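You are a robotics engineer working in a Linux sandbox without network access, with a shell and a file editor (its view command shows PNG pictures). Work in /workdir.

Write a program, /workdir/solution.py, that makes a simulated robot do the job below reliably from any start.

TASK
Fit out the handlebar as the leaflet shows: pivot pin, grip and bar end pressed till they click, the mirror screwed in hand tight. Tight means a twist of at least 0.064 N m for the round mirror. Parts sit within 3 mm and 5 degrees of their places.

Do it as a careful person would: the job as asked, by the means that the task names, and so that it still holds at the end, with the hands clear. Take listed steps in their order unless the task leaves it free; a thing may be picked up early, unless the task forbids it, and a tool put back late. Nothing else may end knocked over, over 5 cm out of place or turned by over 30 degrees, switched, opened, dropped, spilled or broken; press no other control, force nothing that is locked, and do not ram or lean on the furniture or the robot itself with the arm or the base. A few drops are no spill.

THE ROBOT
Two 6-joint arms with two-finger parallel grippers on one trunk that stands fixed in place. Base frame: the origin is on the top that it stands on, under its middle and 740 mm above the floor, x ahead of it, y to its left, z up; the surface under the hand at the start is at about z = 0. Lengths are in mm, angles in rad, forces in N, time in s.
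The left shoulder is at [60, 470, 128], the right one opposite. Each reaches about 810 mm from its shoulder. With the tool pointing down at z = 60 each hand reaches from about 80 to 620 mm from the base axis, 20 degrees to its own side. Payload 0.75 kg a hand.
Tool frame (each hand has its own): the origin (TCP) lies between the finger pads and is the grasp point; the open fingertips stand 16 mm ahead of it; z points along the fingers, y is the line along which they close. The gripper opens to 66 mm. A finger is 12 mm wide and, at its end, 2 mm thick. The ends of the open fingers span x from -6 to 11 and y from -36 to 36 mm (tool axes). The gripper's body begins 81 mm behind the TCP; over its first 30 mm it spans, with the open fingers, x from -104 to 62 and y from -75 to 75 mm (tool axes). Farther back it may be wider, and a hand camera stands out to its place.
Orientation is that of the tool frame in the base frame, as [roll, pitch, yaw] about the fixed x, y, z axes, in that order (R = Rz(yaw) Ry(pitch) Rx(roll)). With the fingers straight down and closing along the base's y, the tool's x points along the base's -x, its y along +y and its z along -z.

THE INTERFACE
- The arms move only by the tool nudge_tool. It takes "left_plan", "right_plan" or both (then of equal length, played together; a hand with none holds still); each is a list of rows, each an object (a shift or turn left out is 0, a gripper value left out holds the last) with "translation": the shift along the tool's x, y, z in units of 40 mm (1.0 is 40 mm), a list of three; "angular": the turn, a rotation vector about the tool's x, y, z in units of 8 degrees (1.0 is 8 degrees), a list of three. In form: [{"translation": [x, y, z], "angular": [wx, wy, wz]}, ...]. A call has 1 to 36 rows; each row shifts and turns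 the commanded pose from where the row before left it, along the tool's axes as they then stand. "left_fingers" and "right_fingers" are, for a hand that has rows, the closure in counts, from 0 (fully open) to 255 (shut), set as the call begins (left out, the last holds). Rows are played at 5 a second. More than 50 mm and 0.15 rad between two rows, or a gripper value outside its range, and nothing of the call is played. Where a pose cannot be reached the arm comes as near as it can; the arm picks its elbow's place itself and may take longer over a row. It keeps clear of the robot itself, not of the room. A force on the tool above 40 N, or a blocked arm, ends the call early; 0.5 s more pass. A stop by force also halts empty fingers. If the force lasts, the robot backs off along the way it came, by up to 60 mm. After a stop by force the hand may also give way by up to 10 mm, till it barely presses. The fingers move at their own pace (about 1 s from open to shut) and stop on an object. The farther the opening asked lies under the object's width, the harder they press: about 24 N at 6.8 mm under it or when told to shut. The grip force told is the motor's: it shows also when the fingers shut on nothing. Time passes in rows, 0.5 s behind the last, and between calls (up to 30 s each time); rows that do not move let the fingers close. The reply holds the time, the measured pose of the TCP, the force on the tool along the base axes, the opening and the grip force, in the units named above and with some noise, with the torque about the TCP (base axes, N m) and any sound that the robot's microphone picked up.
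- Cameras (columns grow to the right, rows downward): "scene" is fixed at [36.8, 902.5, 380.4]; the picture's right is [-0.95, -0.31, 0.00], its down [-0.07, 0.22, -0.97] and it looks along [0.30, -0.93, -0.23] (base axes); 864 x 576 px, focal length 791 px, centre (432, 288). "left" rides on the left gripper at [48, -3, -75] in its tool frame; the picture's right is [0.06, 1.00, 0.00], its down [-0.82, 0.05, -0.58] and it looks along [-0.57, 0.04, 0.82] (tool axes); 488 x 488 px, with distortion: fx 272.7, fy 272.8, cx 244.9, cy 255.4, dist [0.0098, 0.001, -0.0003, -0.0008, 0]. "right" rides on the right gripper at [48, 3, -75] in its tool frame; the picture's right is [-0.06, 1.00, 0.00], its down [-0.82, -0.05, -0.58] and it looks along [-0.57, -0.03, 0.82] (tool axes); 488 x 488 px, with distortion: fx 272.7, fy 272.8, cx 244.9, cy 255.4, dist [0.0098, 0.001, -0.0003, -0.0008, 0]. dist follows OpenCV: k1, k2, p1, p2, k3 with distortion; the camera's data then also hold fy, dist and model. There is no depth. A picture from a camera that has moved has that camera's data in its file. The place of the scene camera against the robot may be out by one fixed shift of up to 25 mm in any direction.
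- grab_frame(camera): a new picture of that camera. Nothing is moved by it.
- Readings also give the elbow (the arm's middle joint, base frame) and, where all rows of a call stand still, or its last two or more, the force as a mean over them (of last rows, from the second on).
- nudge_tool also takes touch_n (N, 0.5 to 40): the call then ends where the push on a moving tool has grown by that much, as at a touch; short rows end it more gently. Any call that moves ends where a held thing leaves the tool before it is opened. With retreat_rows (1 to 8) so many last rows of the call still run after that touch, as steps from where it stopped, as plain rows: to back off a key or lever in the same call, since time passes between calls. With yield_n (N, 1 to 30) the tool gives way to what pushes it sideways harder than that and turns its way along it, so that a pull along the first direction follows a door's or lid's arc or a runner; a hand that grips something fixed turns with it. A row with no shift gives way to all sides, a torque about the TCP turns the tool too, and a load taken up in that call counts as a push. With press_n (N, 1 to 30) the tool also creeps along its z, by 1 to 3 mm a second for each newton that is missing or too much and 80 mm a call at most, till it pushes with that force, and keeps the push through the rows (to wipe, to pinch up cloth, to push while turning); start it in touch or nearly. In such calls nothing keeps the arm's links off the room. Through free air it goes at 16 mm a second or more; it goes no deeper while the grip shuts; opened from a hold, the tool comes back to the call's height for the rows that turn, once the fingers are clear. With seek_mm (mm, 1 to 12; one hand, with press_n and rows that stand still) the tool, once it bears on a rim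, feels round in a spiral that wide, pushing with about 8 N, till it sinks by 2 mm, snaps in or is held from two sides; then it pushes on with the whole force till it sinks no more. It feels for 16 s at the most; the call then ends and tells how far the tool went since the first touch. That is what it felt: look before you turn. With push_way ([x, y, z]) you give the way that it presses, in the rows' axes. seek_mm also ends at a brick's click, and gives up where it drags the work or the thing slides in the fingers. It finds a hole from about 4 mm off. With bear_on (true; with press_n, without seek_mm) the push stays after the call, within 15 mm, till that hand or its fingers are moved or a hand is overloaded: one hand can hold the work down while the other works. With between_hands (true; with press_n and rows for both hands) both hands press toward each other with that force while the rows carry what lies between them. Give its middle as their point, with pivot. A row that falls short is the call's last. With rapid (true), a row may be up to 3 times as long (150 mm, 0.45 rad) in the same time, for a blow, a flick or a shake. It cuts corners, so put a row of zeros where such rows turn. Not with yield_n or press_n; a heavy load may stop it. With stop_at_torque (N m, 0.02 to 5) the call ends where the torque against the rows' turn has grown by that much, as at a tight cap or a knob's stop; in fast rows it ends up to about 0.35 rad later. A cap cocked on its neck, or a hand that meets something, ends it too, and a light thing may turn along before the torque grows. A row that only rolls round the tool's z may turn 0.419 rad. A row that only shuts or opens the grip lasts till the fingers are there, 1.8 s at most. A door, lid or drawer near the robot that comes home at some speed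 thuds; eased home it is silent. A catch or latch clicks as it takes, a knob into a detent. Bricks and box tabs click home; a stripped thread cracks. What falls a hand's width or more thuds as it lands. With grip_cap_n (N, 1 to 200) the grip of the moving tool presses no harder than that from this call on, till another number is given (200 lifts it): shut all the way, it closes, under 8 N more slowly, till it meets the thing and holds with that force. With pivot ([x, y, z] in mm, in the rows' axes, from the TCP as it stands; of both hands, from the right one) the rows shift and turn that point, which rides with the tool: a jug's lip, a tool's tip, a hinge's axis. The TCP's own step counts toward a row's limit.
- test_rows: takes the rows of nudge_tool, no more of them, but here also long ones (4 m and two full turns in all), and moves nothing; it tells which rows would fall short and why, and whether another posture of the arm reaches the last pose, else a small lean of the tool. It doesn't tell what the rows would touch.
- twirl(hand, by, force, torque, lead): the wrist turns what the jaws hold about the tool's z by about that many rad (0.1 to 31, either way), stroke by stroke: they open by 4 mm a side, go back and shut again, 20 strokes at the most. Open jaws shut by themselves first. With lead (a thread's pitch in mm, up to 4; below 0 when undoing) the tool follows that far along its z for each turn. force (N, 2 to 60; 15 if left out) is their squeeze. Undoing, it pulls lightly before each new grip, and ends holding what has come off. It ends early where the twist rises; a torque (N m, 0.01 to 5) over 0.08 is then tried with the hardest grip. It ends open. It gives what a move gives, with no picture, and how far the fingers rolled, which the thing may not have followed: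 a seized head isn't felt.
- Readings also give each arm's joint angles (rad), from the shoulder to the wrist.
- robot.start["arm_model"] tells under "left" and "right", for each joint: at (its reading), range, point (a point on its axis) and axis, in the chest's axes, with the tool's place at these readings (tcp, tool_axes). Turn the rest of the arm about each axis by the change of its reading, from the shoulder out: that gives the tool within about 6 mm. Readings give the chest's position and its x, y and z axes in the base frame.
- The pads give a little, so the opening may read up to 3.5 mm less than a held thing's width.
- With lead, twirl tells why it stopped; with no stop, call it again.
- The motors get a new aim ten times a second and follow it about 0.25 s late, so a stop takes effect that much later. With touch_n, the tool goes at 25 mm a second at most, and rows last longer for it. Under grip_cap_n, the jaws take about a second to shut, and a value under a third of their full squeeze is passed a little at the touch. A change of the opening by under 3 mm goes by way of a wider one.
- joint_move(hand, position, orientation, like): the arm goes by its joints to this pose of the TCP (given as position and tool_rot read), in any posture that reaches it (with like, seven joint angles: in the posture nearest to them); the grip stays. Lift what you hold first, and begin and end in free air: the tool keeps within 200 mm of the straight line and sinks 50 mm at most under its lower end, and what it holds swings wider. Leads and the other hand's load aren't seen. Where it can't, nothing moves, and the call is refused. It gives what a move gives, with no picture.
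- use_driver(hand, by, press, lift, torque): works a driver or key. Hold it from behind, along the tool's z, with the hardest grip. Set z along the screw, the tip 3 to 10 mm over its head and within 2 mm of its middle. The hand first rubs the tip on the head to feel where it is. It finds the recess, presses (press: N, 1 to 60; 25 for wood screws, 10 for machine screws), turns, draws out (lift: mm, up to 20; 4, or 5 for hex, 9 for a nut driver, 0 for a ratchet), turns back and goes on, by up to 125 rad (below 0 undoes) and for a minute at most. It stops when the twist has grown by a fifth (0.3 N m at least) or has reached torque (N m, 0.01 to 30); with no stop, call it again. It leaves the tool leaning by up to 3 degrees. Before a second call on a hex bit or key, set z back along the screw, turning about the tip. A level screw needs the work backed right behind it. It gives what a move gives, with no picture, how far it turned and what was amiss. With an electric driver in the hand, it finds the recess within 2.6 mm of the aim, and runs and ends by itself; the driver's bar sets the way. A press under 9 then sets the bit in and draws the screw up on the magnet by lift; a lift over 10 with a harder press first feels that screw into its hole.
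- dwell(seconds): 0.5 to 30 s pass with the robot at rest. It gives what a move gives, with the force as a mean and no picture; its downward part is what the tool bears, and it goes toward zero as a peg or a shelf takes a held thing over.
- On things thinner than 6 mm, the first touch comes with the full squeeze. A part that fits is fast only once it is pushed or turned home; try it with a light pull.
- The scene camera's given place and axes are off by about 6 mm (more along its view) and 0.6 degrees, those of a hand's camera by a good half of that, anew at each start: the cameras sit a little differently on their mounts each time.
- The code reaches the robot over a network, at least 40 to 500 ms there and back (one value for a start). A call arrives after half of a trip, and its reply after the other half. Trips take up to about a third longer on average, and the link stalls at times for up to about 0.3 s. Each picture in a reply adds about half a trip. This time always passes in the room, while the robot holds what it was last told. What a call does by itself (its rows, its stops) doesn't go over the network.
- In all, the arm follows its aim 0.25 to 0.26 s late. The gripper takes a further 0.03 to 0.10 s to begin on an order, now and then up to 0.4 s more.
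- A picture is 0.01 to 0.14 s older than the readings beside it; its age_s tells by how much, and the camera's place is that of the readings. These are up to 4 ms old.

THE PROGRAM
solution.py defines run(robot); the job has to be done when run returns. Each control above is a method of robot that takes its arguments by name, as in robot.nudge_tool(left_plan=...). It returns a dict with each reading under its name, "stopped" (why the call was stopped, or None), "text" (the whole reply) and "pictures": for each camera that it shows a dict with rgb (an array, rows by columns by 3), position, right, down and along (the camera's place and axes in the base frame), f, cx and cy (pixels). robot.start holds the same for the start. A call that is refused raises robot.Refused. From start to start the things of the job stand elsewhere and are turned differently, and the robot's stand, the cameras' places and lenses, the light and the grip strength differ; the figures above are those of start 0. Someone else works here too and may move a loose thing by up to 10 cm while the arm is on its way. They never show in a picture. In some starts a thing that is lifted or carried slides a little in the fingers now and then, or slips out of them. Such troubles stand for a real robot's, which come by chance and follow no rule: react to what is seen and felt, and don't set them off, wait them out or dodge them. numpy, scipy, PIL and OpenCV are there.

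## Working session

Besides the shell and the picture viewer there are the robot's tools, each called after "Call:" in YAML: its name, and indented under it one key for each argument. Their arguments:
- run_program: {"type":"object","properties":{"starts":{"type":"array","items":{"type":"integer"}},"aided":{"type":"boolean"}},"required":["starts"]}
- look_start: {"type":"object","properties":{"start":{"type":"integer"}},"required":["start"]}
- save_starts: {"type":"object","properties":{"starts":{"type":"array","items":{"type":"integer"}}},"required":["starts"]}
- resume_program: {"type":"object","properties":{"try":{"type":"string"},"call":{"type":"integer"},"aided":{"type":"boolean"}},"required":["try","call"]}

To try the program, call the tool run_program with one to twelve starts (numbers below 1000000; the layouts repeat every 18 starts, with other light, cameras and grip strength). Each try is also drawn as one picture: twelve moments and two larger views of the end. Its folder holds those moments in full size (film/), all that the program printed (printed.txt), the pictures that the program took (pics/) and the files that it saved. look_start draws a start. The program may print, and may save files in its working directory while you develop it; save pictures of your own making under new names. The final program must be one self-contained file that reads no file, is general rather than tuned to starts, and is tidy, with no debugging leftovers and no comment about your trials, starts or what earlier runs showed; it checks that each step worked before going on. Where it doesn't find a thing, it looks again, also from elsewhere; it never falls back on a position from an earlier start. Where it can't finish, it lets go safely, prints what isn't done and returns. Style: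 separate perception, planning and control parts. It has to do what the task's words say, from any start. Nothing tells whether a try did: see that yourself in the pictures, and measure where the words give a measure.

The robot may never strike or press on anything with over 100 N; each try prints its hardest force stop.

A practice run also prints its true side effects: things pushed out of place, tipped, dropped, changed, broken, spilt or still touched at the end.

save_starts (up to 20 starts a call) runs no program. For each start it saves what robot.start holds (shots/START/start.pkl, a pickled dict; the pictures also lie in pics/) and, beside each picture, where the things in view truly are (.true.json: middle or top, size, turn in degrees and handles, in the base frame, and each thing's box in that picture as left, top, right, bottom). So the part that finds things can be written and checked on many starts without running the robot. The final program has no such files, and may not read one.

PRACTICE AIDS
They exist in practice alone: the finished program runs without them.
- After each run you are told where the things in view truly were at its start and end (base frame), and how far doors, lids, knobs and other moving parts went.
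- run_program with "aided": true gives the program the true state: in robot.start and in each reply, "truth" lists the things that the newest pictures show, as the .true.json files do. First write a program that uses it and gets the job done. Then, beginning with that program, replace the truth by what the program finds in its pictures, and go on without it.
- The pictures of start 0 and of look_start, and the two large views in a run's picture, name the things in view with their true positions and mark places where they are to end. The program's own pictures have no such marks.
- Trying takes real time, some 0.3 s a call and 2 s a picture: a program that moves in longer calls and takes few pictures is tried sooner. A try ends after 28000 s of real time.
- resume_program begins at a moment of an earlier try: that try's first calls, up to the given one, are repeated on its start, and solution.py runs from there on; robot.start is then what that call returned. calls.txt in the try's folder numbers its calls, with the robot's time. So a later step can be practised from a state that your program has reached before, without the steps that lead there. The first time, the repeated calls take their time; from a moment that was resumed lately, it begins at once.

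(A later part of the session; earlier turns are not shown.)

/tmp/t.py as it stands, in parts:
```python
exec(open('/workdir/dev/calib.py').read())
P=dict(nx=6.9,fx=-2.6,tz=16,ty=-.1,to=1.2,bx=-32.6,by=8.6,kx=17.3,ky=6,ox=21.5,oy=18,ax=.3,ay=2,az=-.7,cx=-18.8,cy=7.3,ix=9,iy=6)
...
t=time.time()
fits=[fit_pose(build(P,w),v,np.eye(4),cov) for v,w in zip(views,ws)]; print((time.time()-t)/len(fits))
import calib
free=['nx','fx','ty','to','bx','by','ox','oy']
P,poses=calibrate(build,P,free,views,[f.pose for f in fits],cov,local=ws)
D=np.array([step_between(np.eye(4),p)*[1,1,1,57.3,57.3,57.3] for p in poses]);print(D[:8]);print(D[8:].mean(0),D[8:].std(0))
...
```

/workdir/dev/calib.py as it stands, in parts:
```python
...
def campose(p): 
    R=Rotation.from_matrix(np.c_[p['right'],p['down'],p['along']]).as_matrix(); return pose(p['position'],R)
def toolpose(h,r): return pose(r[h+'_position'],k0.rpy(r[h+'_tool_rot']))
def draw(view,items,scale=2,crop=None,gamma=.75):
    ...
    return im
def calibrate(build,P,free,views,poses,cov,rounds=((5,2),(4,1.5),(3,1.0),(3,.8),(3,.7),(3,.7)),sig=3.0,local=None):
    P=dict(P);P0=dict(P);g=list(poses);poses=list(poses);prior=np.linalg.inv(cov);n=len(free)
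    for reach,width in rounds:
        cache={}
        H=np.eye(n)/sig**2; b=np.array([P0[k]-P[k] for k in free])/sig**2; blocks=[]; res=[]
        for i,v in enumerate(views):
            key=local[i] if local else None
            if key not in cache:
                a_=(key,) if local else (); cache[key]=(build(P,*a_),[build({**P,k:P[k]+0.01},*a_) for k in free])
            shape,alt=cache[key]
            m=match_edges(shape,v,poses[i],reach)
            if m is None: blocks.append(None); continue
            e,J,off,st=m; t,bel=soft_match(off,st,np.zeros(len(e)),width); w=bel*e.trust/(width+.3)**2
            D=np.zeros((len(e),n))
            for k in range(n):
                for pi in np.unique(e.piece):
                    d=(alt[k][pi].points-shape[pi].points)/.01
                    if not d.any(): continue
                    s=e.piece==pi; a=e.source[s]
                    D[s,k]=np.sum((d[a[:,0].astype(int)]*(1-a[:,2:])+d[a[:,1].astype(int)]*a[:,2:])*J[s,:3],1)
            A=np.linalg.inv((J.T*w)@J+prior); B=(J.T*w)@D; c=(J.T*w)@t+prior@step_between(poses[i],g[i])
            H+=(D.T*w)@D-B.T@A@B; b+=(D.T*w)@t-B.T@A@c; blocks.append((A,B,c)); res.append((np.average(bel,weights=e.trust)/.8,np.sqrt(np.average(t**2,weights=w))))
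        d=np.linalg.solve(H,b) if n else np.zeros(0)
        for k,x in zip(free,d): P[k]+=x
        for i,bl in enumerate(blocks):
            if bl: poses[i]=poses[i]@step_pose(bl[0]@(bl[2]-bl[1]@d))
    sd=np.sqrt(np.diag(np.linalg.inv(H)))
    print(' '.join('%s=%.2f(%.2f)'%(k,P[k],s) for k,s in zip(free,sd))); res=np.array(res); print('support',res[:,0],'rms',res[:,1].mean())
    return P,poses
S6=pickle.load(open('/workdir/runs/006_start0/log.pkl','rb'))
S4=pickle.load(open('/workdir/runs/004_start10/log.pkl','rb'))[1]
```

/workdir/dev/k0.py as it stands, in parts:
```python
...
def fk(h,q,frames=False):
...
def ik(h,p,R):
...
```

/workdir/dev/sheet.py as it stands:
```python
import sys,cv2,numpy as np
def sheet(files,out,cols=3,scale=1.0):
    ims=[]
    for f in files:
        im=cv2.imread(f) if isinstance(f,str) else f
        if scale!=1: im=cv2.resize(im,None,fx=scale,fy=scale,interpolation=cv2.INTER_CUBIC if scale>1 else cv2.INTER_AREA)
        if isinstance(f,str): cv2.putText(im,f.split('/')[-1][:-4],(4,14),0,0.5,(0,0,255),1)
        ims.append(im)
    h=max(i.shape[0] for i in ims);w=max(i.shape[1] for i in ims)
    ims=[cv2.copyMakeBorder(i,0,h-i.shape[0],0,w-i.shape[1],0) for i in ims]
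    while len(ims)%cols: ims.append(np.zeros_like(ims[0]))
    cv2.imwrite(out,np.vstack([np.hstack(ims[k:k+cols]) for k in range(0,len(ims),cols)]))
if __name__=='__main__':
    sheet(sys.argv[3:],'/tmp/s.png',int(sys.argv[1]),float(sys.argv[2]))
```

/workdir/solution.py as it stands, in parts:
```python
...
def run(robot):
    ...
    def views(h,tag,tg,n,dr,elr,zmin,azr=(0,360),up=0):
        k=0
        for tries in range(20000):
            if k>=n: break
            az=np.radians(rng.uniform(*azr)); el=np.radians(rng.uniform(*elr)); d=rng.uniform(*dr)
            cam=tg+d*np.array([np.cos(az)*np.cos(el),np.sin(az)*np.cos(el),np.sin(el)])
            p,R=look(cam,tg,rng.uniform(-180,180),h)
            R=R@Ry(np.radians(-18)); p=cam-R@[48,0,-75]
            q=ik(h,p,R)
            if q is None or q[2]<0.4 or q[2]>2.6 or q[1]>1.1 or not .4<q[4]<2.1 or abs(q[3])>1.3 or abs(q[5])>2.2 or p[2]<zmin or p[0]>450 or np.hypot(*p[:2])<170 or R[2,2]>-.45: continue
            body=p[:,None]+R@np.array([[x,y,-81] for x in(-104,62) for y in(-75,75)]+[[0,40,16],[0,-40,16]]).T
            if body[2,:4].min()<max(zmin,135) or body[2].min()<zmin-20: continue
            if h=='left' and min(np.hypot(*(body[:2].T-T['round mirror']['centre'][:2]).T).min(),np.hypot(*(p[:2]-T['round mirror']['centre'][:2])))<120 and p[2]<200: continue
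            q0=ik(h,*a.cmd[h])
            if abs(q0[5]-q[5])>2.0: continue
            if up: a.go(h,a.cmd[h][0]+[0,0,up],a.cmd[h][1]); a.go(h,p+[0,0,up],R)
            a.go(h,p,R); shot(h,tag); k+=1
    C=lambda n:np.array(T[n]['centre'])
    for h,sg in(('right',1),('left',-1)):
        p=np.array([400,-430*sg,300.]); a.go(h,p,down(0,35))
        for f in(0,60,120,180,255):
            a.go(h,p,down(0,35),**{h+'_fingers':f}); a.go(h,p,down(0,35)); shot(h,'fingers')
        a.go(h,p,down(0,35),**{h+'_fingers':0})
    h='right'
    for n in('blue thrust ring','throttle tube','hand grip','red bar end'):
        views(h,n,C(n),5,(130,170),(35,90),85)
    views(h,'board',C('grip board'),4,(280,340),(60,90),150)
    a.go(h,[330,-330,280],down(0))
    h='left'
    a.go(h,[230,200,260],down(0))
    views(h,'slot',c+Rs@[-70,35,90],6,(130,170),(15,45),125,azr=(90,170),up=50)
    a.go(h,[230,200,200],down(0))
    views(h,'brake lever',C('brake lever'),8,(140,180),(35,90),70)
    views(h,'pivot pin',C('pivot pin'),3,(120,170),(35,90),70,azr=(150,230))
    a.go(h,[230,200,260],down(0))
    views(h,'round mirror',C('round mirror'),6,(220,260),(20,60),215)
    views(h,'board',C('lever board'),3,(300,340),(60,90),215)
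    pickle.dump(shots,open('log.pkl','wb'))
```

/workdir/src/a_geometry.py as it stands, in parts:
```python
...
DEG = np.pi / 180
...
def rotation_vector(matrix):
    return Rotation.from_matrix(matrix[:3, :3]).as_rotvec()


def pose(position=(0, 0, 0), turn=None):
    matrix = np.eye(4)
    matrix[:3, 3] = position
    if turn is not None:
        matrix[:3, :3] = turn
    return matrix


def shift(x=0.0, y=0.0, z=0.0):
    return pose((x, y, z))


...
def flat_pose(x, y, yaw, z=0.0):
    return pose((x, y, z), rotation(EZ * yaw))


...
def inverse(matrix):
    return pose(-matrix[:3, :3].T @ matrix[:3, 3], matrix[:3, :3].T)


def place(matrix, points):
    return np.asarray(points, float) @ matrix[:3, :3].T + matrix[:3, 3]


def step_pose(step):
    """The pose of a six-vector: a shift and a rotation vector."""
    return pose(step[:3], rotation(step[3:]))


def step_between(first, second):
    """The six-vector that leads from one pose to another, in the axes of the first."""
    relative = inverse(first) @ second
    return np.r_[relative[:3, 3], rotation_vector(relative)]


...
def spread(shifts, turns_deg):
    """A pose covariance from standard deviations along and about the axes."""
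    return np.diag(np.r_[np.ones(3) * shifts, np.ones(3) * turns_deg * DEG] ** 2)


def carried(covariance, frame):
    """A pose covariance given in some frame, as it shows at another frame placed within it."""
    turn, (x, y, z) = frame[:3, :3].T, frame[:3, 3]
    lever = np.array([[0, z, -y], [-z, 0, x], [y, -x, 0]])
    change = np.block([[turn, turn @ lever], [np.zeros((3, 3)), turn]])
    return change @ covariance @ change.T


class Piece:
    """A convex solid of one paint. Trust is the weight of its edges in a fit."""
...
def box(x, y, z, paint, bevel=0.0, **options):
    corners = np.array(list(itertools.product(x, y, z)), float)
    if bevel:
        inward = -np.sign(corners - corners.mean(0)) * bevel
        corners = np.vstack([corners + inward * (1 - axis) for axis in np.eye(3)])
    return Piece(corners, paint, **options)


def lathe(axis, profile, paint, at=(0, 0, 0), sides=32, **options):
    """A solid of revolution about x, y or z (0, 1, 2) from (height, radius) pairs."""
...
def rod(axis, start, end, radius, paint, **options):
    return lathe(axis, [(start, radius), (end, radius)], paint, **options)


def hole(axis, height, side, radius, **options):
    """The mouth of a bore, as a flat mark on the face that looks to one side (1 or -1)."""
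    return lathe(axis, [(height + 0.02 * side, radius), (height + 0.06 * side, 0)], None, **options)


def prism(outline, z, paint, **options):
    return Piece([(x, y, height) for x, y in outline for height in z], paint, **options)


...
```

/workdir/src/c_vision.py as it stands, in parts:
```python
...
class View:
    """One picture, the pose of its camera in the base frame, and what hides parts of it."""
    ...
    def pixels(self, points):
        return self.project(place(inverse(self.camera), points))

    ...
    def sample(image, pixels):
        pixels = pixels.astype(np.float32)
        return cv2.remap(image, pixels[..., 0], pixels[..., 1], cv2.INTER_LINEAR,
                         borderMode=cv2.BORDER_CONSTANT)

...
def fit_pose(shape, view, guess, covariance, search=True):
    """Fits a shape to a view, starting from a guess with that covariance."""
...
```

View /tmp/s.png

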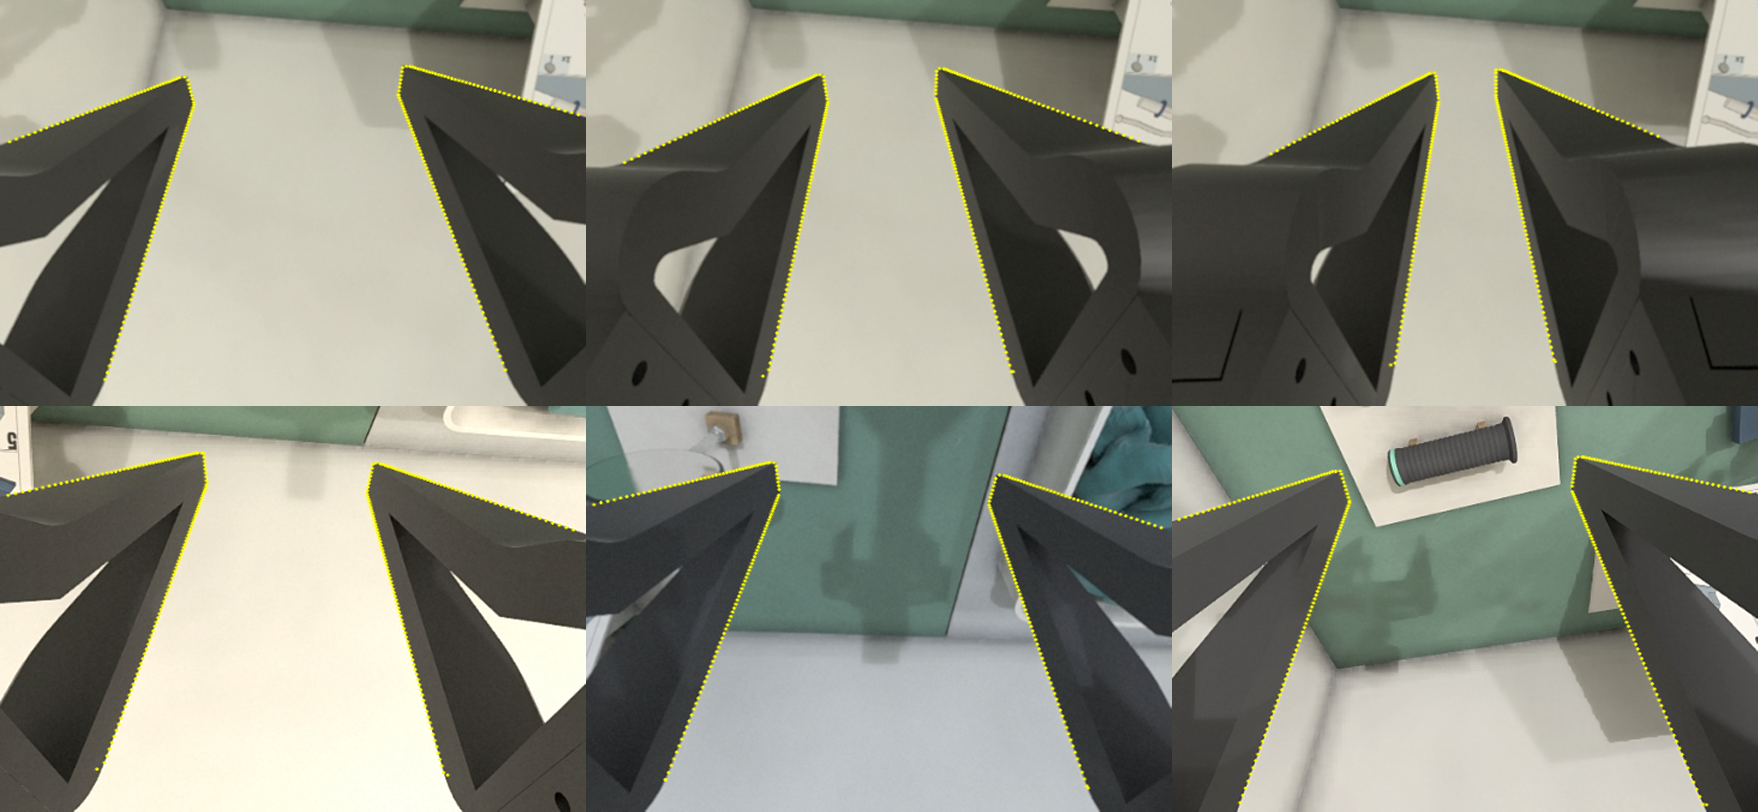

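```bash
cd /workdir; python3 - <<'EOF'
s=open('dev/calib.py').read()
s=s.replace("sig=3.0,local=None):","sig=3.0,local=None,group=None):")
s=s.replace("blocks=[]; res=[]","blocks={}; res=[]").replace("if m is None: blocks.append(None); continue","if m is None: continue")
a=s.index("            A=np.linalg.inv((J.T*w)@J+prior)"); b=s.index("    sd=np.sqrt")
s=s[:a]+"""            k=group[i] if group else i
            if k not in blocks: blocks[k]=[prior.copy(),np.zeros((6,n)),prior@step_between(poses[i],g[i]),[]]
            bl=blocks[k]; bl[0]+=(J.T*w)@J; bl[1]+=(J.T*w)@D; bl[2]+=(J.T*w)@t; bl[3].append(i)
            H+=(D.T*w)@D; b+=(D.T*w)@t; res.append((np.average(bel,weights=e.trust)/.8,np.sqrt(np.average(t**2,weights=w))))
        for A,B,c,_ in blocks.values(): H-=B.T@np.linalg.solve(A,B); b-=B.T@np.linalg.solve(A,c)
        d=np.linalg.solve(H,b) if n else np.zeros(0)
        for k,x in zip(free,d): P[k]+=x
        for A,B,c,idx in blocks.values():
            new=poses[idx[0]]@step_pose(np.linalg.solve(A,c-B@d))
            for i in idx: poses[i]=new
"""+s[b:]
s=s.replace("g=list(poses);","g=list(guess or poses);").replace("group=None):","group=None,guess=None):")
open('dev/calib.py','w').write(s)
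s=open('/tmp/t.py').read()
s=s.replace("import calib\n","").replace("P,poses=calibrate(build,P,free,views,[f.pose for f in fits],cov,local=ws)","""poses=[f.pose for f in fits]; poses[1:4]=[poses[0]]*3; poses[5:8]=[poses[4]]*3
for it in range(3): P,poses=calibrate(build,P,free,views,poses,cov,local=ws,group=[0]*4+[4]*4+list(range(8,len(views))),guess=[np.eye(4)]*len(views))""")
s=s[:s.index('sheet([')]
open('/tmp/t.py','w').write(s)
EOF
python3 /tmp/t.py | grep -v -e support -e rms
```

```text
0.4632024537949335
nx=8.26(0.48) fx=-1.68(0.48) ty=-0.02(0.03) to=1.91(0.14) bx=-25.05(0.49) by=6.40(0.05) ox=20.01(0.49) oy=25.58(0.41)
nx=8.55(0.48) fx=-1.37(0.48) ty=-0.09(0.03) to=1.84(0.14) bx=-24.97(0.49) by=6.45(0.05) ox=20.13(0.49) oy=26.08(0.42)
nx=8.63(0.48) fx=-1.29(0.48) ty=-0.13(0.03) to=1.79(0.14) bx=-25.08(0.49) by=6.50(0.05) ox=20.16(0.49) oy=26.14(0.42)
[[-5.45  0.27 -0.1  -0.01 -0.04  0.37]
 [-5.45  0.27 -0.1  -0.01 -0.04  0.37]
 [-5.45  0.27 -0.1  -0.01 -0.04  0.37]
 [-5.45  0.27 -0.1  -0.01 -0.04  0.37]
 [ 2.11 -3.42  0.89  0.23 -0.12  0.01]
 [ 2.11 -3.42  0.89  0.23 -0.12  0.01]
 [ 2.11 -3.42  0.89  0.23 -0.12  0.01]
 [ 2.11 -3.42  0.89  0.23 -0.12  0.01]]
[ 0.1   0.52 -1.6  -0.09  0.   -0.05] [2.45 2.02 3.65 0.22 0.18 0.22]
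```

```bash
cd /workdir; cat >> dev/calib.py <<'EOF'
def fingers(w):
    out=[]
    for s in(-1,1):
        m=lambda pts:(np.array(pts)+[0,w/2,0])*[1,s,1]
        out.append(Piece(m([(8.6,-.1,16),(8.6,1.8,16),(-1.3,-.1,16),(-1.3,1.8,16),(-25.1,6.5,-50),(-25.1,20,-50),(19,6,-37),(20.2,26.1,-40.7)]),'black',creases=False))
        out.append(Piece(m([(x,y,z) for x,z in((-25,-50),(21,-38),(26,-44),(28,-52),(26,-80),(-25,-80)) for y in(6.5,29)]),'black',trust=0))
    return out
F66=fingers(66); _mount={}
def mkview(key,h,r,p):
    """view with the mount corrected by the finger fit; camera pose = read tool pose * mount"""
    T=toolpose(h,r); M=inverse(T)@campose(p)
    if (key,h) not in _mount:
        s=pickle.load(open(f'/workdir/shots/{key}/start.pkl','rb')); M0=inverse(toolpose(h,s))@campose(s['pictures'][h])
        _mount[key,h]=inverse(fit_pose(F66,View(s['pictures'][h],M0),np.eye(4),spread(3,.25)).pose)
    v=View(p,T@_mount[key,h]@M,[(F66 if r[h+'_gripper_width']>65 else fingers(r[h+'_gripper_width']),T)]); v.tool=T; v.r=r; v.h=h
    return v
def camcov(view,where,t=5,r=2): return carried(spread(t,r),inverse(view.tool)@where)
class NS:
    def __init__(s,P): s.__dict__.update(P)
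EOF
cat > dev/cal_stub.py <<'EOF'
exec(open('/workdir/dev/calib.py').read())
import os
P=dict(ph=14,px0=-134,px1=-104,py=20,pz=110,bx=-119,by=13,bz=114,br=6,az=90,ar=11,ae=100,a0=-136,cx0=-88,cx1=-60,cy0=-19,cy1=19,cz0=74,cz1=106,mx=-74,my=0,mz=117,mr=10,mh=4,ex0=-88,ex1=-59,ey=49,e3=100,e2=95,e1=85,e0=80,ew=-84,hx=-73,hy=35,hr=3.2,sx0=-57,sx1=-27,sr=24,sc=3,rx0=-49,rx1=-34,ry=8,rz=117,yx=-42,yr=4,yy=-28,yz=90)
def build(P):
    p=NS(P); A=(0,0,p.az)
    return [box((-140,140),(-60,60),(0,p.ph),'blue'),box((p.px0,p.px1),(-p.py,p.py),(p.ph,p.pz),'blue',bevel=1.2),
     *[lathe(2,[(p.pz,p.br),(p.bz,p.br)],'brass',at=(p.bx,s*p.by,0),sides=6) for s in(-1,1)],
     rod(0,p.sx1,p.ae,p.ar,'steel',at=A,trust=.5),rod(0,p.px1,p.cx0,p.ar,'steel',at=A,trust=.3),
     box((p.cx0,p.cx1),(p.cy0,p.cy1),(p.cz0,p.cz1),'black',bevel=1.2),rod(2,p.cz1,p.mz,p.mr,'black',at=(p.mx,p.my,0)),hole(2,p.mz,1,p.mh,at=(p.mx,p.my,0)),
     box((p.ex0,p.ex1),(p.cy1,p.ey),(p.e2,p.e3),'black'),box((p.ex0,p.ex1),(p.cy1,p.ey),(p.e0,p.e1),'black'),box((p.ex0,p.ew),(p.cy1,p.ey),(p.e1,p.e2),'black'),hole(2,p.e3,1,p.hr,at=(p.hx,p.hy,0)),
     lathe(0,[(p.sx0,p.sr-p.sc),(p.sx0+p.sc,p.sr),(p.sx1-p.sc,p.sr),(p.sx1,p.sr-p.sc)],'black',at=A),
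     box((p.rx0,p.rx1),(-p.ry,p.ry),(108,p.rz),'red',bevel=1),rod(1,p.yy,-22,p.yr,'yellow',at=(p.yx,0,p.yz))]
views=[mkview(10,h,r,p) for h,r,p in S4]; G=[flat_pose(328,-48,-90*DEG)]*len(views)
views+=[mkview(0,h,r,p) for t,h,r,p,_ in S6 if t=='slot']; G+=[flat_pose(308,-34,89*DEG)]*6
if os.path.exists('/tmp/stub.pkl'): P.update(pickle.load(open('/tmp/stub.pkl','rb'))[0])
for a in sys.argv[1:]: k,v=a.split('='); P[k]=float(v)
sh=build(P); t=time.time()
fits=[fit_pose(sh,v,g,camcov(v,g,6,2.)) for v,g in zip(views,G)]; print((time.time()-t)/len(views),np.array([f.support for f in fits]))
ok=[i for i,f in enumerate(fits) if f.support>.45]
P,poses=calibrate(build,P,list(P),[views[i] for i in ok],[fits[i].pose for i in ok],spread(10,5),rounds=((6,2.5),(5,2),(4,1.5),(3,1.0),(3,.8),(3,.7)))
for i,p in zip(ok,poses): fits[i].pose=p
pickle.dump((P,[(v.h,v.r,v.tool,g,f.pose) for v,g,f in zip(views,G,fits)]),open('/tmp/stub.pkl','wb'))
sh=build(P)
sheet([draw(views[i],[(sh,fits[i].pose)],3,(200,place(fits[i].pose,[-70,10,95]))) for i in(0,4,10,32,35,36)],'/tmp/s.png',3)
EOF
python3 dev/cal_stub.py
```

```text
0.33955520077755574 [0.59 0.65 0.6  0.66 0.62 0.55 0.66 0.68 0.59 0.68 0.68 0.61 0.63 0.69 0.69 0.61 0.61 0.63 0.69 0.66 0.61 0.66 0.61 0.66 0.54 0.65 0.64 0.65 0.72 0.67 0.53 0.65 0.66 0.66 0.63 0.62 0.62 0.63]
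ph=14.58(0.14) px0=-134.89(0.06) px1=-103.32(0.07) py=19.68(0.03) pz=106.18(0.16) bx=-119.16(0.07) by=13.08(0.03) bz=110.73(0.16) br=5.61(0.03) az=86.38(0.16) ar=10.51(0.03) ae=100.08(0.15) a0=-136.00(3.00) cx0=-87.69(0.08) cx1=-60.38(0.09) cy0=-16.50(0.05) cy1=18.50(0.06) cz0=70.71(0.27) cz1=100.23(0.16) mx=-74.12(0.08) my=0.03(0.03) mz=113.90(0.16) mr=9.45(0.02) mh=4.19(0.03) ex0=-88.08(0.07) ex1=-58.26(0.08) ey=47.97(0.04) e3=96.54(0.16) e2=90.54(0.17) e1=81.77(0.17) e0=76.10(0.17) ew=-81.76(0.17) hx=-72.13(0.08) hy=36.13(0.06) hr=3.03(0.03) sx0=-56.12(0.09) sx1=-26.15(0.09) sr=23.69(0.03) sc=2.78(0.08) rx0=-48.93(0.12) rx1=-33.13(0.13) ry=6.43(0.07) rz=114.47(0.20) yx=-41.07(0.12) yr=4.86(0.08) yy=-27.64(0.07) yz=82.87(0.23)
support [0.8  0.78 0.67 0.77 0.8  0.77 0.76 0.78 0.86 0.82 0.82 0.78 0.7  0.8  0.83 0.78 0.75 0.75 0.86 0.82 0.76 0.79 0.77 0.82 0.75 0.78 0.75 0.75 0.85 0.79 0.75 0.77 0.81 0.78 0.77 0.81 0.76 0.77] rms 0.45338828917509705
```

View /tmp/s.png

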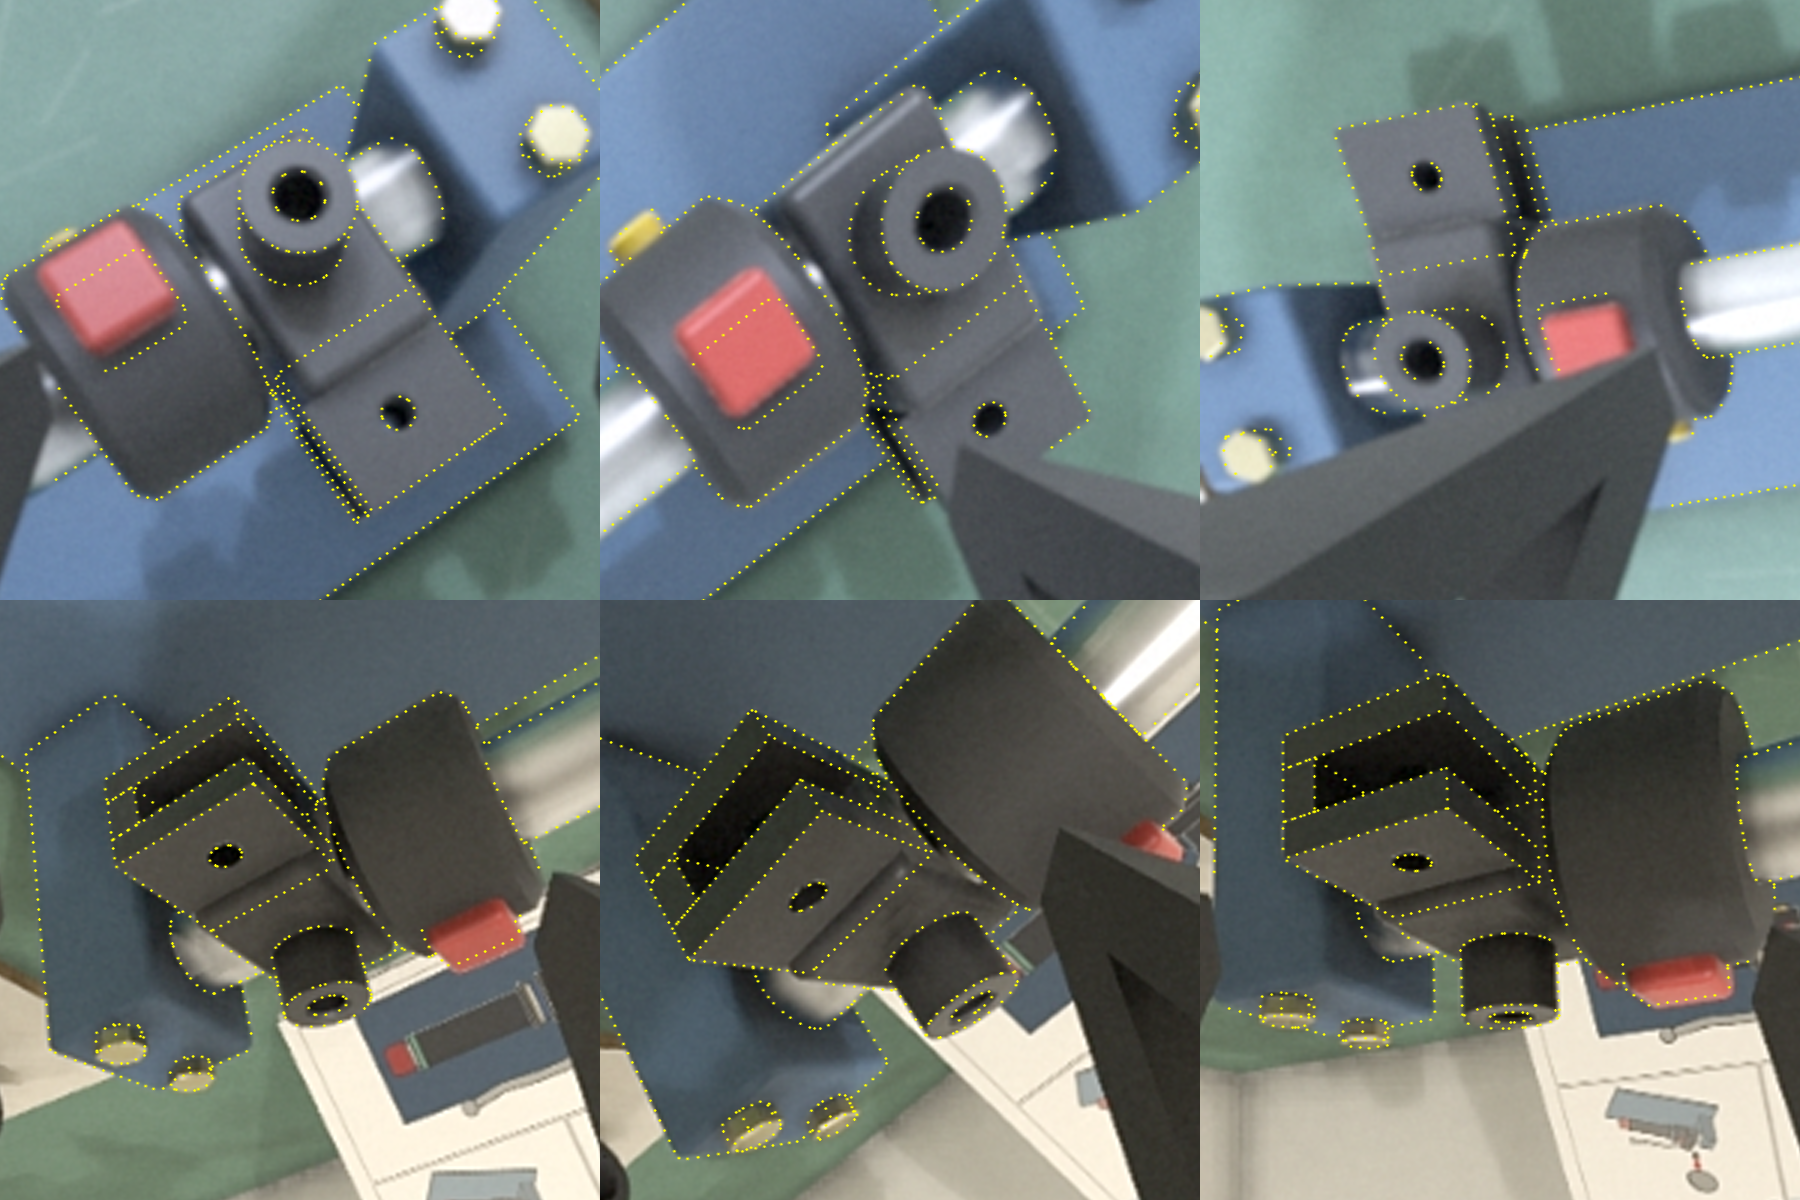

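```bash
cd /workdir; python3 - <<'EOF'
s=open('dev/cal_stub.py').read()
s=s.replace("yz=90)","yz=90,ry0=-11,ry1=5,ar2=10.8,aj=68,yy2=24.5,br2=6,bl=140,bw=60)").replace("(-p.ry,p.ry)","(p.ry0,p.ry1)")
s=s.replace("rod(0,p.sx1,p.ae,p.ar,'steel',at=A,trust=.5)","rod(0,p.sx1,p.aj,p.ar,'steel',at=A,trust=.5),rod(0,p.aj,p.ae,p.ar2,'steel',at=A,trust=.5)")
s=s.replace("(p.cy1,p.ey)","(p.yy2,p.ey)")
s=s.replace("*[lathe(2,[(p.pz,p.br),(p.bz,p.br)],'brass',at=(p.bx,s*p.by,0),sides=6) for s in(-1,1)]","*[lathe(2,[(p.pz,p.br),(p.bz,p.br)],'brass',at=(p.bx,s*p.by,0),sides=6) for s in(-1,1)]")
s=s.replace("list(P),[views","[k for k in P if k not in('ph','a0','ry','br2','bl','bw')],[views")
s=s.replace("""lathe(2,[(p.pz,p.br),(p.bz,p.br)],'brass',at=(p.bx,s*p.by,0),sides=6)""","""prism([(p.bx+p.br*np.sin(a),s*p.by+p.br*np.cos(a)) for a in np.arange(6)*np.pi/3],(p.pz,p.bz),'brass')""")
open('dev/cal_stub.py','w').write(s)
EOF
python3 dev/cal_stub.py cy1=24.5 ph=14 br=6 >/dev/null; python3 dev/cal_stub.py | tail -2
cat > dev/arm_err.py <<'EOF'
exec(open('/workdir/dev/calib.py').read())
D=pickle.load(open('/tmp/stub.pkl','rb'))[1]
for h in('right','left'):
    rows=[d for d in D[:32] if d[0]==h]
    for _,r,T,g,f in rows:
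        true=g@inverse(f)@T
        q=k0.ik(h,T[:3,3],T[:3,:3]); qt=k0.ik(h,true[:3,3],true[:3,:3])
        print(h[0],q,'dq',((qt-q)*1000).round(0),'dp',(true[:3,3]-T[:3,3]).round(1),'tool',step_between(T,true)[3:]*57.3)
EOF
python3 dev/arm_err.py
```

```text
px0=-134.85(0.06) px1=-103.31(0.07) py=19.65(0.03) pz=105.74(0.09) bx=-119.14(0.07) by=13.03(0.03) bz=110.13(0.09) br=5.66(0.02) az=85.80(0.08) ar=10.47(0.03) ae=100.45(0.15) cx0=-87.62(0.08) cx1=-60.33(0.09) cy0=-16.51(0.05) cy1=26.38(0.05) cz0=70.17(0.18) cz1=99.60(0.09) mx=-74.05(0.08) my=-0.04(0.03) mz=113.31(0.08) mr=9.45(0.02) mh=4.19(0.03) ex0=-88.02(0.07) ex1=-58.17(0.08) ey=47.98(0.04) e3=95.89(0.08) e2=89.93(0.11) e1=81.17(0.11) e0=75.51(0.11) ew=-81.67(0.17) hx=-72.06(0.08) hy=36.11(0.06) hr=3.03(0.03) sx0=-56.04(0.09) sx1=-26.03(0.09) sr=23.71(0.03) sc=2.85(0.08) rx0=-48.89(0.10) rx1=-33.04(0.10) rz=113.55(0.11) yx=-41.02(0.12) yr=4.88(0.08) yy=-27.55(0.07) yz=82.23(0.19) ry0=-12.09(0.06) ry1=3.93(0.05) ar2=9.88(0.07) aj=68.83(0.15) yy2=26.04(0.06)
support [0.86 0.81 0.68 0.82 0.84 0.83 0.74 0.84 0.86 0.84 0.83 0.82 0.73 0.83 0.86 0.84 0.8  0.82 0.9  0.86 0.84 0.87 0.85 0.89 0.83 0.83 0.8  0.81 0.89 0.84 0.82 0.85 0.85 0.84 0.83 0.84 0.82 0.83] rms 0.42762798369887906
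r [0.73 0.84 0.69 0.77 1.7  1.29] dq [  7. -23.  41. -11. -35.   6.] dp [-1.9  2.2 -0.9] tool [-0.81 -0.8   0.79]
r [0.98 0.68 0.56 0.24 1.78 1.92] dq [ 11. -29.  47. -14. -43.  19.] dp [-2.7  2.6  2.1] tool [-1.5  -0.12  0.85]
r [ 1.11  0.26  1.32 -0.06  1.39  1.58] dq [ 19. -19.  21. -21. -30.  28.] dp [-4.   2.5  3.3] tool [-1.7  -0.93  0.35]
r [0.66 0.42 1.12 0.69 1.54 1.48] dq [  5. -13.  19.  -7. -24.  11.] dp [-0.6  0.8  0. ] tool [-0.9  -0.48  0.61]
r [0.88 0.47 1.18 0.31 1.4  1.4 ] dq [  9. -13.  15.  -9. -24.  18.] dp [-1.6  2.2  1.7] tool [-1.03 -0.63  0.47]
r [0.92 0.5  1.08 0.16 1.57 1.79] dq [ 11. -16.  20. -12. -29.  23.] dp [-2.1  2.6  1.6] tool [-1.46 -0.33  0.71]
r [ 1.28 -0.13  2.03 -0.49  0.88  1.05] dq [ 19. -13.  14. -21. -23.  36.] dp [-5.2  3.5  2.8] tool [-1.29 -1.37  0.38]
r [0.91 0.18 1.29 0.22 1.45 1.8 ] dq [ 11. -19.  19. -12. -27.  22.] dp [-2.3  1.3  2.8] tool [-1.53 -0.18  0.57]
r [0.7  0.5  1.18 0.48 1.62 0.24] dq [  7. -13.  17.  -8. -25.  16.] dp [-1.3  1.7 -0.1] tool [ 0.25 -1.1   0.67]
r [ 1.01  0.35  1.11 -0.12  1.67 -0.99] dq [ 11. -15.  16.  -8. -22.  24.] dp [-2.5  2.1  2.3] tool [ 1.31 -0.34  0.83]
r [ 1.14  0.28  1.36 -0.33  1.41 -1.85] dq [ 14.  -9.   6. -11. -14.  26.] dp [-3.5  3.6  3.2] tool [1.02 0.88 0.64]
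r [ 1.2   0.71  0.75 -0.27  1.52 -2.02] dq [ 15. -11.  12. -15. -18.  29.] dp [-4.6  3.8  3.4] tool [0.77 1.11 0.79]
r [ 1.11 -0.07  1.98 -0.24  0.73 -0.04] dq [ 11. -12.   9.  -2. -20.  22.] dp [-4.1  3.3  3.4] tool [-0.15 -1.46  0.62]
r [ 1.12  0.73  0.64 -0.28  2.04 -0.56] dq [ 12.  -9.  10.  -5. -17.  28.] dp [-3.2  3.8  1.3] tool [ 0.93 -0.73  1.05]
r [ 1.12  0.28  1.31 -0.1   1.3  -0.36] dq [ 13. -13.  13. -11. -22.  27.] dp [-3.7  2.8  3.2] tool [ 0.83 -1.12  0.63]
r [ 1.26  0.85  0.58 -0.47  1.88 -1.04] dq [ 14.  -8.  11.  -8. -17.  30.] dp [-4.6  4.3  1.9] tool [ 1.31 -0.15  1.09]
l [-1.1   0.2   1.61  0.1   0.96 -0.55] dq [ 18. -13.  13. -54.  -5. -24.] dp [-1.5  2.5  1.3] tool [ 1.95  0.94 -4.12]
l [-1.11  0.51  0.99  0.19  1.59  1.06] dq [ 14. -23.  36. -45. -20. -29.] dp [-3.4  2.8 -0.5] tool [ 1.01 -2.37 -2.3 ]
l [-1.31  0.62  0.87  0.46  1.41  2.09] dq [ 15. -29.  49. -43. -28. -33.] dp [-1.   4.8 -2.7] tool [-1.28 -1.92 -2.59]
l [-1.36  0.6   1.    0.57  1.38  1.86] dq [ 14. -26.  44. -42. -24. -35.] dp [-1.   5.7 -4.1] tool [-0.7  -2.25 -2.63]
l [-0.95  0.13  1.75 -0.16  0.75  2.19] dq [ 18. -18.  21. -45. -10. -26.] dp [0.4 4.6 2.7] tool [-1.2  -0.66 -4.35]
l [-1.35  0.15  1.73  0.75  0.89  1.23] dq [ 14. -17.  26. -40. -13. -36.] dp [-1.   7.5 -4.9] tool [ 0.78 -1.65 -3.84]
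l [-0.95  0.63  0.89 -0.05  1.72  1.76] dq [ 18. -24.  38. -48. -21. -23.] dp [-2.1  2.3  1.8] tool [-0.99 -2.69 -2.  ]
l [-1.19  0.25  1.51  0.35  1.04  2.15] dq [ 17. -21.  28. -45. -17. -29.] dp [-1.9  5.5 -1.5] tool [-1.26 -1.55 -3.7 ]
l [-1.    0.6   0.95 -0.02  1.59  1.81] dq [ 18. -26.  39. -48. -22. -23.] dp [-2.2  2.9  2.1] tool [-1.17 -2.56 -2.38]
l [-1.04  0.26  1.34  0.14  1.32  2.17] dq [ 19. -21.  27. -48. -15. -25.] dp [-2.8  3.6  0.1] tool [-1.68 -1.83 -3.1 ]
l [-0.9   0.26  1.37 -0.05  1.35  1.66] dq [ 19. -18.  21. -48.  -8. -23.] dp [-2.6  2.5  2.5] tool [-0.61 -2.46 -3.05]
l [-1.26  0.12  1.56  0.4   1.16  0.58] dq [ 13. -15.  18. -46.  -7. -30.] dp [-3.8  3.7 -2.3] tool [ 1.91 -1.21 -3.38]
l [-1.3   0.51  0.94  0.42  1.54  0.9 ] dq [ 13. -22.  36. -45. -19. -33.] dp [-2.6  3.6 -2.9] tool [ 1.5  -1.94 -2.35]
l [-0.82  0.15  1.59 -0.27  1.05  2.16] dq [ 20. -18.  20. -48.  -9. -22.] dp [-0.7  3.1  3.9] tool [-1.67 -1.29 -3.73]
l [-0.95  0.65  0.84 -0.21  1.56  0.69] dq [ 17. -24.  36. -48. -20. -24.] dp [-1.6  1.8  3.8] tool [ 1.67 -2.18 -2.52]
l [-1.01  0.41  1.23 -0.02  1.39  0.47] dq [ 15. -18.  25. -48. -16. -27.] dp [-3.1  1.4  1.4] tool [ 2.09 -1.63 -2.93]
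```

```bash
cd /workdir; cat > dev/arm_err.py <<'EOF'
exec(open('/workdir/dev/calib.py').read())
D=pickle.load(open('/tmp/stub.pkl','rb'))[1]
def sk(v): return np.array([[0,-v[2],v[1]],[v[2],0,-v[0]],[-v[1],v[0],0]])
for h in('right','left'):
    rows=[d for d in D[:32] if d[0]==h]; Y=[];F=[]
    for _,r,T,g,f in rows:
        true=g@inverse(f)@T
        q=k0.ik(h,T[:3,3],T[:3,:3]); J=k0.fk(h,q,True)[2]; R=T[:3,:3]; p=T[:3,3]
        y=np.r_[true[:3,3]-p,rotation_vector(true@inverse(T))]; Y.append(y)
        tool=np.kron(np.eye(2),R); base=np.block([[np.eye(3),-sk(p-[300,0,100])],[np.zeros((3,3)),np.eye(3)]])
        com=p-R[:,2]*110; grav=(J[:3]+np.cross(J[3:].T,com-p).T)[2]
        w=np.r_[np.array(r[h+'_wrist_force']),np.array(r[h+'_torque'])*1000]
        sg=np.sign(grav)
        F.append(dict(off=J*.03,tool=tool*[1,1,1,.01,.01,.01],base=base*[3,3,3,.02,.02,.02],grav=J*grav*1e-4,tau=J*(J.T@w)*1e-5,sign=J*sg*.01,gain=J*(q-[np.sign(q[0]),.4,1.2,0,1.4,0])*.02,
          toolrot=tool[:,3:]*.03,baserot=np.eye(6)[:,3:]*.03,
          linpos=np.kron(np.eye(6)[:,:3],(p-[300,0,180])[None])*.02,linrot=np.kron(np.eye(6)[:,3:],(p-[300,0,180])[None])*1e-4))
    Y=np.array(Y); W=np.array([1,1,1,200,200,200])/.3
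    print(h);print(np.c_[Y[:,:3],Y[:,3:]*57.3][::3])
    for names in(['off','base','tool'],['off','base','tool','grav'],['off','base','tool','tau'],['off','base','tool','sign'],['off','base','tool','gain'],['off','base','tool','grav','gain'],['base','tool'],['base','tool','toolrot','linpos','linrot'],['off','base','tool','grav','gain','linpos','linrot']):
        X=np.array([np.hstack([f[n] for n in names]) for f in F])*W[:,None]; E=[]
        for i in range(len(Y)):
            A=np.delete(X,i,0).reshape(-1,X.shape[2]); b=(np.delete(Y,i,0)*W).ravel()
            c=np.linalg.solve(A.T@A+np.eye(A.shape[1]),A.T@b); E.append(Y[i]-X[i]@c/W)
        print(names,np.sqrt(np.mean(np.square(E),0))*[1,1,1,57.3,57.3,57.3])
EOF
python3 dev/arm_err.py
```

```text
right
[[-1.92  2.18 -0.85 -0.29 -0.57 -1.23]
 [-0.63  0.79  0.04 -0.07 -0.48 -1.09]
 [-5.16  3.47  2.85  1.79 -0.61  0.33]
 [-2.48  2.11  2.31  0.93 -1.1  -0.67]
 [-4.07  3.26  3.43  1.59 -0.13 -0.11]
 [-4.58  4.34  1.9   1.16 -1.21 -0.35]]
['off', 'base', 'tool'] [0.42 0.34 0.39 0.1  0.17 0.1 ]
['off', 'base', 'tool', 'grav'] [0.36 0.29 0.32 0.07 0.18 0.1 ]
['off', 'base', 'tool', 'tau'] [0.44 0.35 0.46 0.11 0.17 0.09]
['off', 'base', 'tool', 'sign'] [0.4  0.37 0.4  0.09 0.17 0.11]
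['off', 'base', 'tool', 'gain'] [0.35 0.27 0.27 0.07 0.18 0.1 ]
['off', 'base', 'tool', 'grav', 'gain'] [0.36 0.25 0.26 0.07 0.18 0.11]
['base', 'tool'] [1.18 1.01 1.83 0.25 0.24 0.39]
['base', 'tool', 'toolrot', 'linpos', 'linrot'] [0.42 0.44 0.87 0.13 0.24 0.23]
['off', 'base', 'tool', 'grav', 'gain', 'linpos', 'linrot'] [0.42 0.25 0.29 0.1  0.21 0.12]
left
[[-1.48  2.49  1.35 -2.    2.95  2.99]
 [-0.95  5.73 -4.05 -1.72  2.46  1.86]
 [-2.14  2.33  1.84 -1.82  1.92  2.29]
 [-2.82  3.58  0.14 -2.16  2.29  2.43]
 [-2.64  3.57 -2.94 -1.66  2.4   1.75]
 [-3.06  1.36  1.42 -1.95  2.21  2.63]]
['off', 'base', 'tool'] [0.14 0.16 0.29 0.07 0.1  0.05]
['off', 'base', 'tool', 'grav'] [0.15 0.17 0.3  0.06 0.11 0.05]
['off', 'base', 'tool', 'tau'] [0.17 0.17 0.33 0.06 0.1  0.05]
['off', 'base', 'tool', 'sign'] [0.17 0.21 0.29 0.07 0.1  0.05]
['off', 'base', 'tool', 'gain'] [0.15 0.18 0.31 0.06 0.1  0.04]
['off', 'base', 'tool', 'grav', 'gain'] [0.16 0.19 0.3  0.06 0.1  0.04]
['base', 'tool'] [1.63 1.87 3.96 0.52 0.44 0.49]
['base', 'tool', 'toolrot', 'linpos', 'linrot'] [1.12 0.74 1.4  0.09 0.13 0.25]
['off', 'base', 'tool', 'grav', 'gain', 'linpos', 'linrot'] [0.16 0.16 0.32 0.05 0.1  0.05]
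```

```bash
cd /workdir; cp /tmp/stub.pkl dev/stub.pkl
cat > /tmp/t.py <<'EOF'
exec(open('/workdir/dev/calib.py').read())
T={t['name']:t for t in json.load(open('shots/0/pics/000_scene.true.json'))['things']}
fr=lambda n:flat_pose(*T[n]['centre'][:2],T[n]['yaw']*DEG)
for b,ns in(('grip board',['blue thrust ring','throttle tube','hand grip','red bar end']),('lever board',['round mirror'])):
    for n in ns:
        L=[]
        for i in range(18):
            d={t['name']:t for t in json.load(open(f'shots/{i}/pics/000_scene.true.json'))['things']}
            if n in d and b in d: L.append(place(inverse(flat_pose(*d[b]['centre'][:2],d[b]['yaw']*DEG)),d[n]['centre']))
        print(n,np.mean(L,0),np.std(L,0))
def rect(v,F,xr,yr,s,grid):
    xs=np.arange(xr[0],xr[1],1/s); ys=np.arange(yr[1],yr[0],-1/s); X,Y=np.meshgrid(xs,ys)
    im=v.sample(v.rgb,v.pixels(place(F,np.dstack([X,Y,0*X]))))[...,::-1]; im=(255*(im/255)**.8).astype('uint8')
    for x in range(xr[0],xr[1],grid): cv2.line(im,(int((x-xr[0])*s),0),(int((x-xr[0])*s),6),(0,0,255)); cv2.putText(im,str(x),(int((x-xr[0])*s),18),0,.35,(0,0,255))
    for y in range(yr[0],yr[1],grid): cv2.line(im,(0,int((yr[1]-y)*s)),(6,int((yr[1]-y)*s)),(0,0,255)); cv2.putText(im,str(y),(8,int((yr[1]-y)*s)),0,.35,(0,0,255))
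    return im
V=[mkview(0,h,r,p) for t,h,r,p,_ in S6]
board=[box((-110,110),(-140,140),(0,9),'board')]
out=[]
for i in(57,58):
    g=fr('lever board'); f=fit_pose(board,V[i],g,camcov(V[i],g,6,2)); print(f.support)
    out.append(rect(V[i],f.pose@shift(z=20),(-120,120),(-150,150),2,20))
L=fr('brake lever')@shift(-71.5,-14,6)
sheet([rect(V[i],L,(-30,170),(-30,60),4.5,10) for i in(42,44)],'/tmp/a.png',1)
sheet([(255*(V[i].rgb[:400,80:420,::-1]/255)**.7).astype('uint8') for i in range(51,57)],'/tmp/b.png',6)
sheet(out,'/tmp/c.png',2); sheet(['/tmp/a.png','/tmp/c.png'],'/tmp/a.png',2); a=cv2.imread('/tmp/a.png');b=cv2.imread('/tmp/b.png')
cv2.imwrite('/tmp/s.png',np.vstack([a,cv2.resize(b,(a.shape[1],b.shape[0]*a.shape[1]//b.shape[1]))]))
M=np.array([step_between(toolpose(h,r),campose(p))*[1,1,1,57.3,57.3,57.3] for h,r,p in S4]); print(M[:16].mean(0),M[:16].std(0),M[16:].mean(0),M[16:].std(0))
EOF
python3 /tmp/t.py
```

```text
blue thrust ring [-60.02 -95.03  30.  ] [0.5  0.41 0.  ]
throttle tube [ -0.53 -20.1   31.  ] [0.42 0.22 0.  ]
hand grip [-1.18 64.84 35.  ] [0.61 0.37 0.  ]
red bar end [ 42.04 -95.04  29.  ] [0.63 0.49 0.  ]
round mirror [ 0.01 86.03 95.  ] [0.71 0.31 0.  ]
0.9101347796622888
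0.8786116524313738
[ 47.99   2.93 -75.49 -26.88 -28.5   90.21] [0.49 0.56 0.21 0.06 0.03 0.04] [ 47.66  -2.09 -74.19 -28.09 -26.46  83.6 ] [0.59 0.5  0.3  0.05 0.05 0.02]
```

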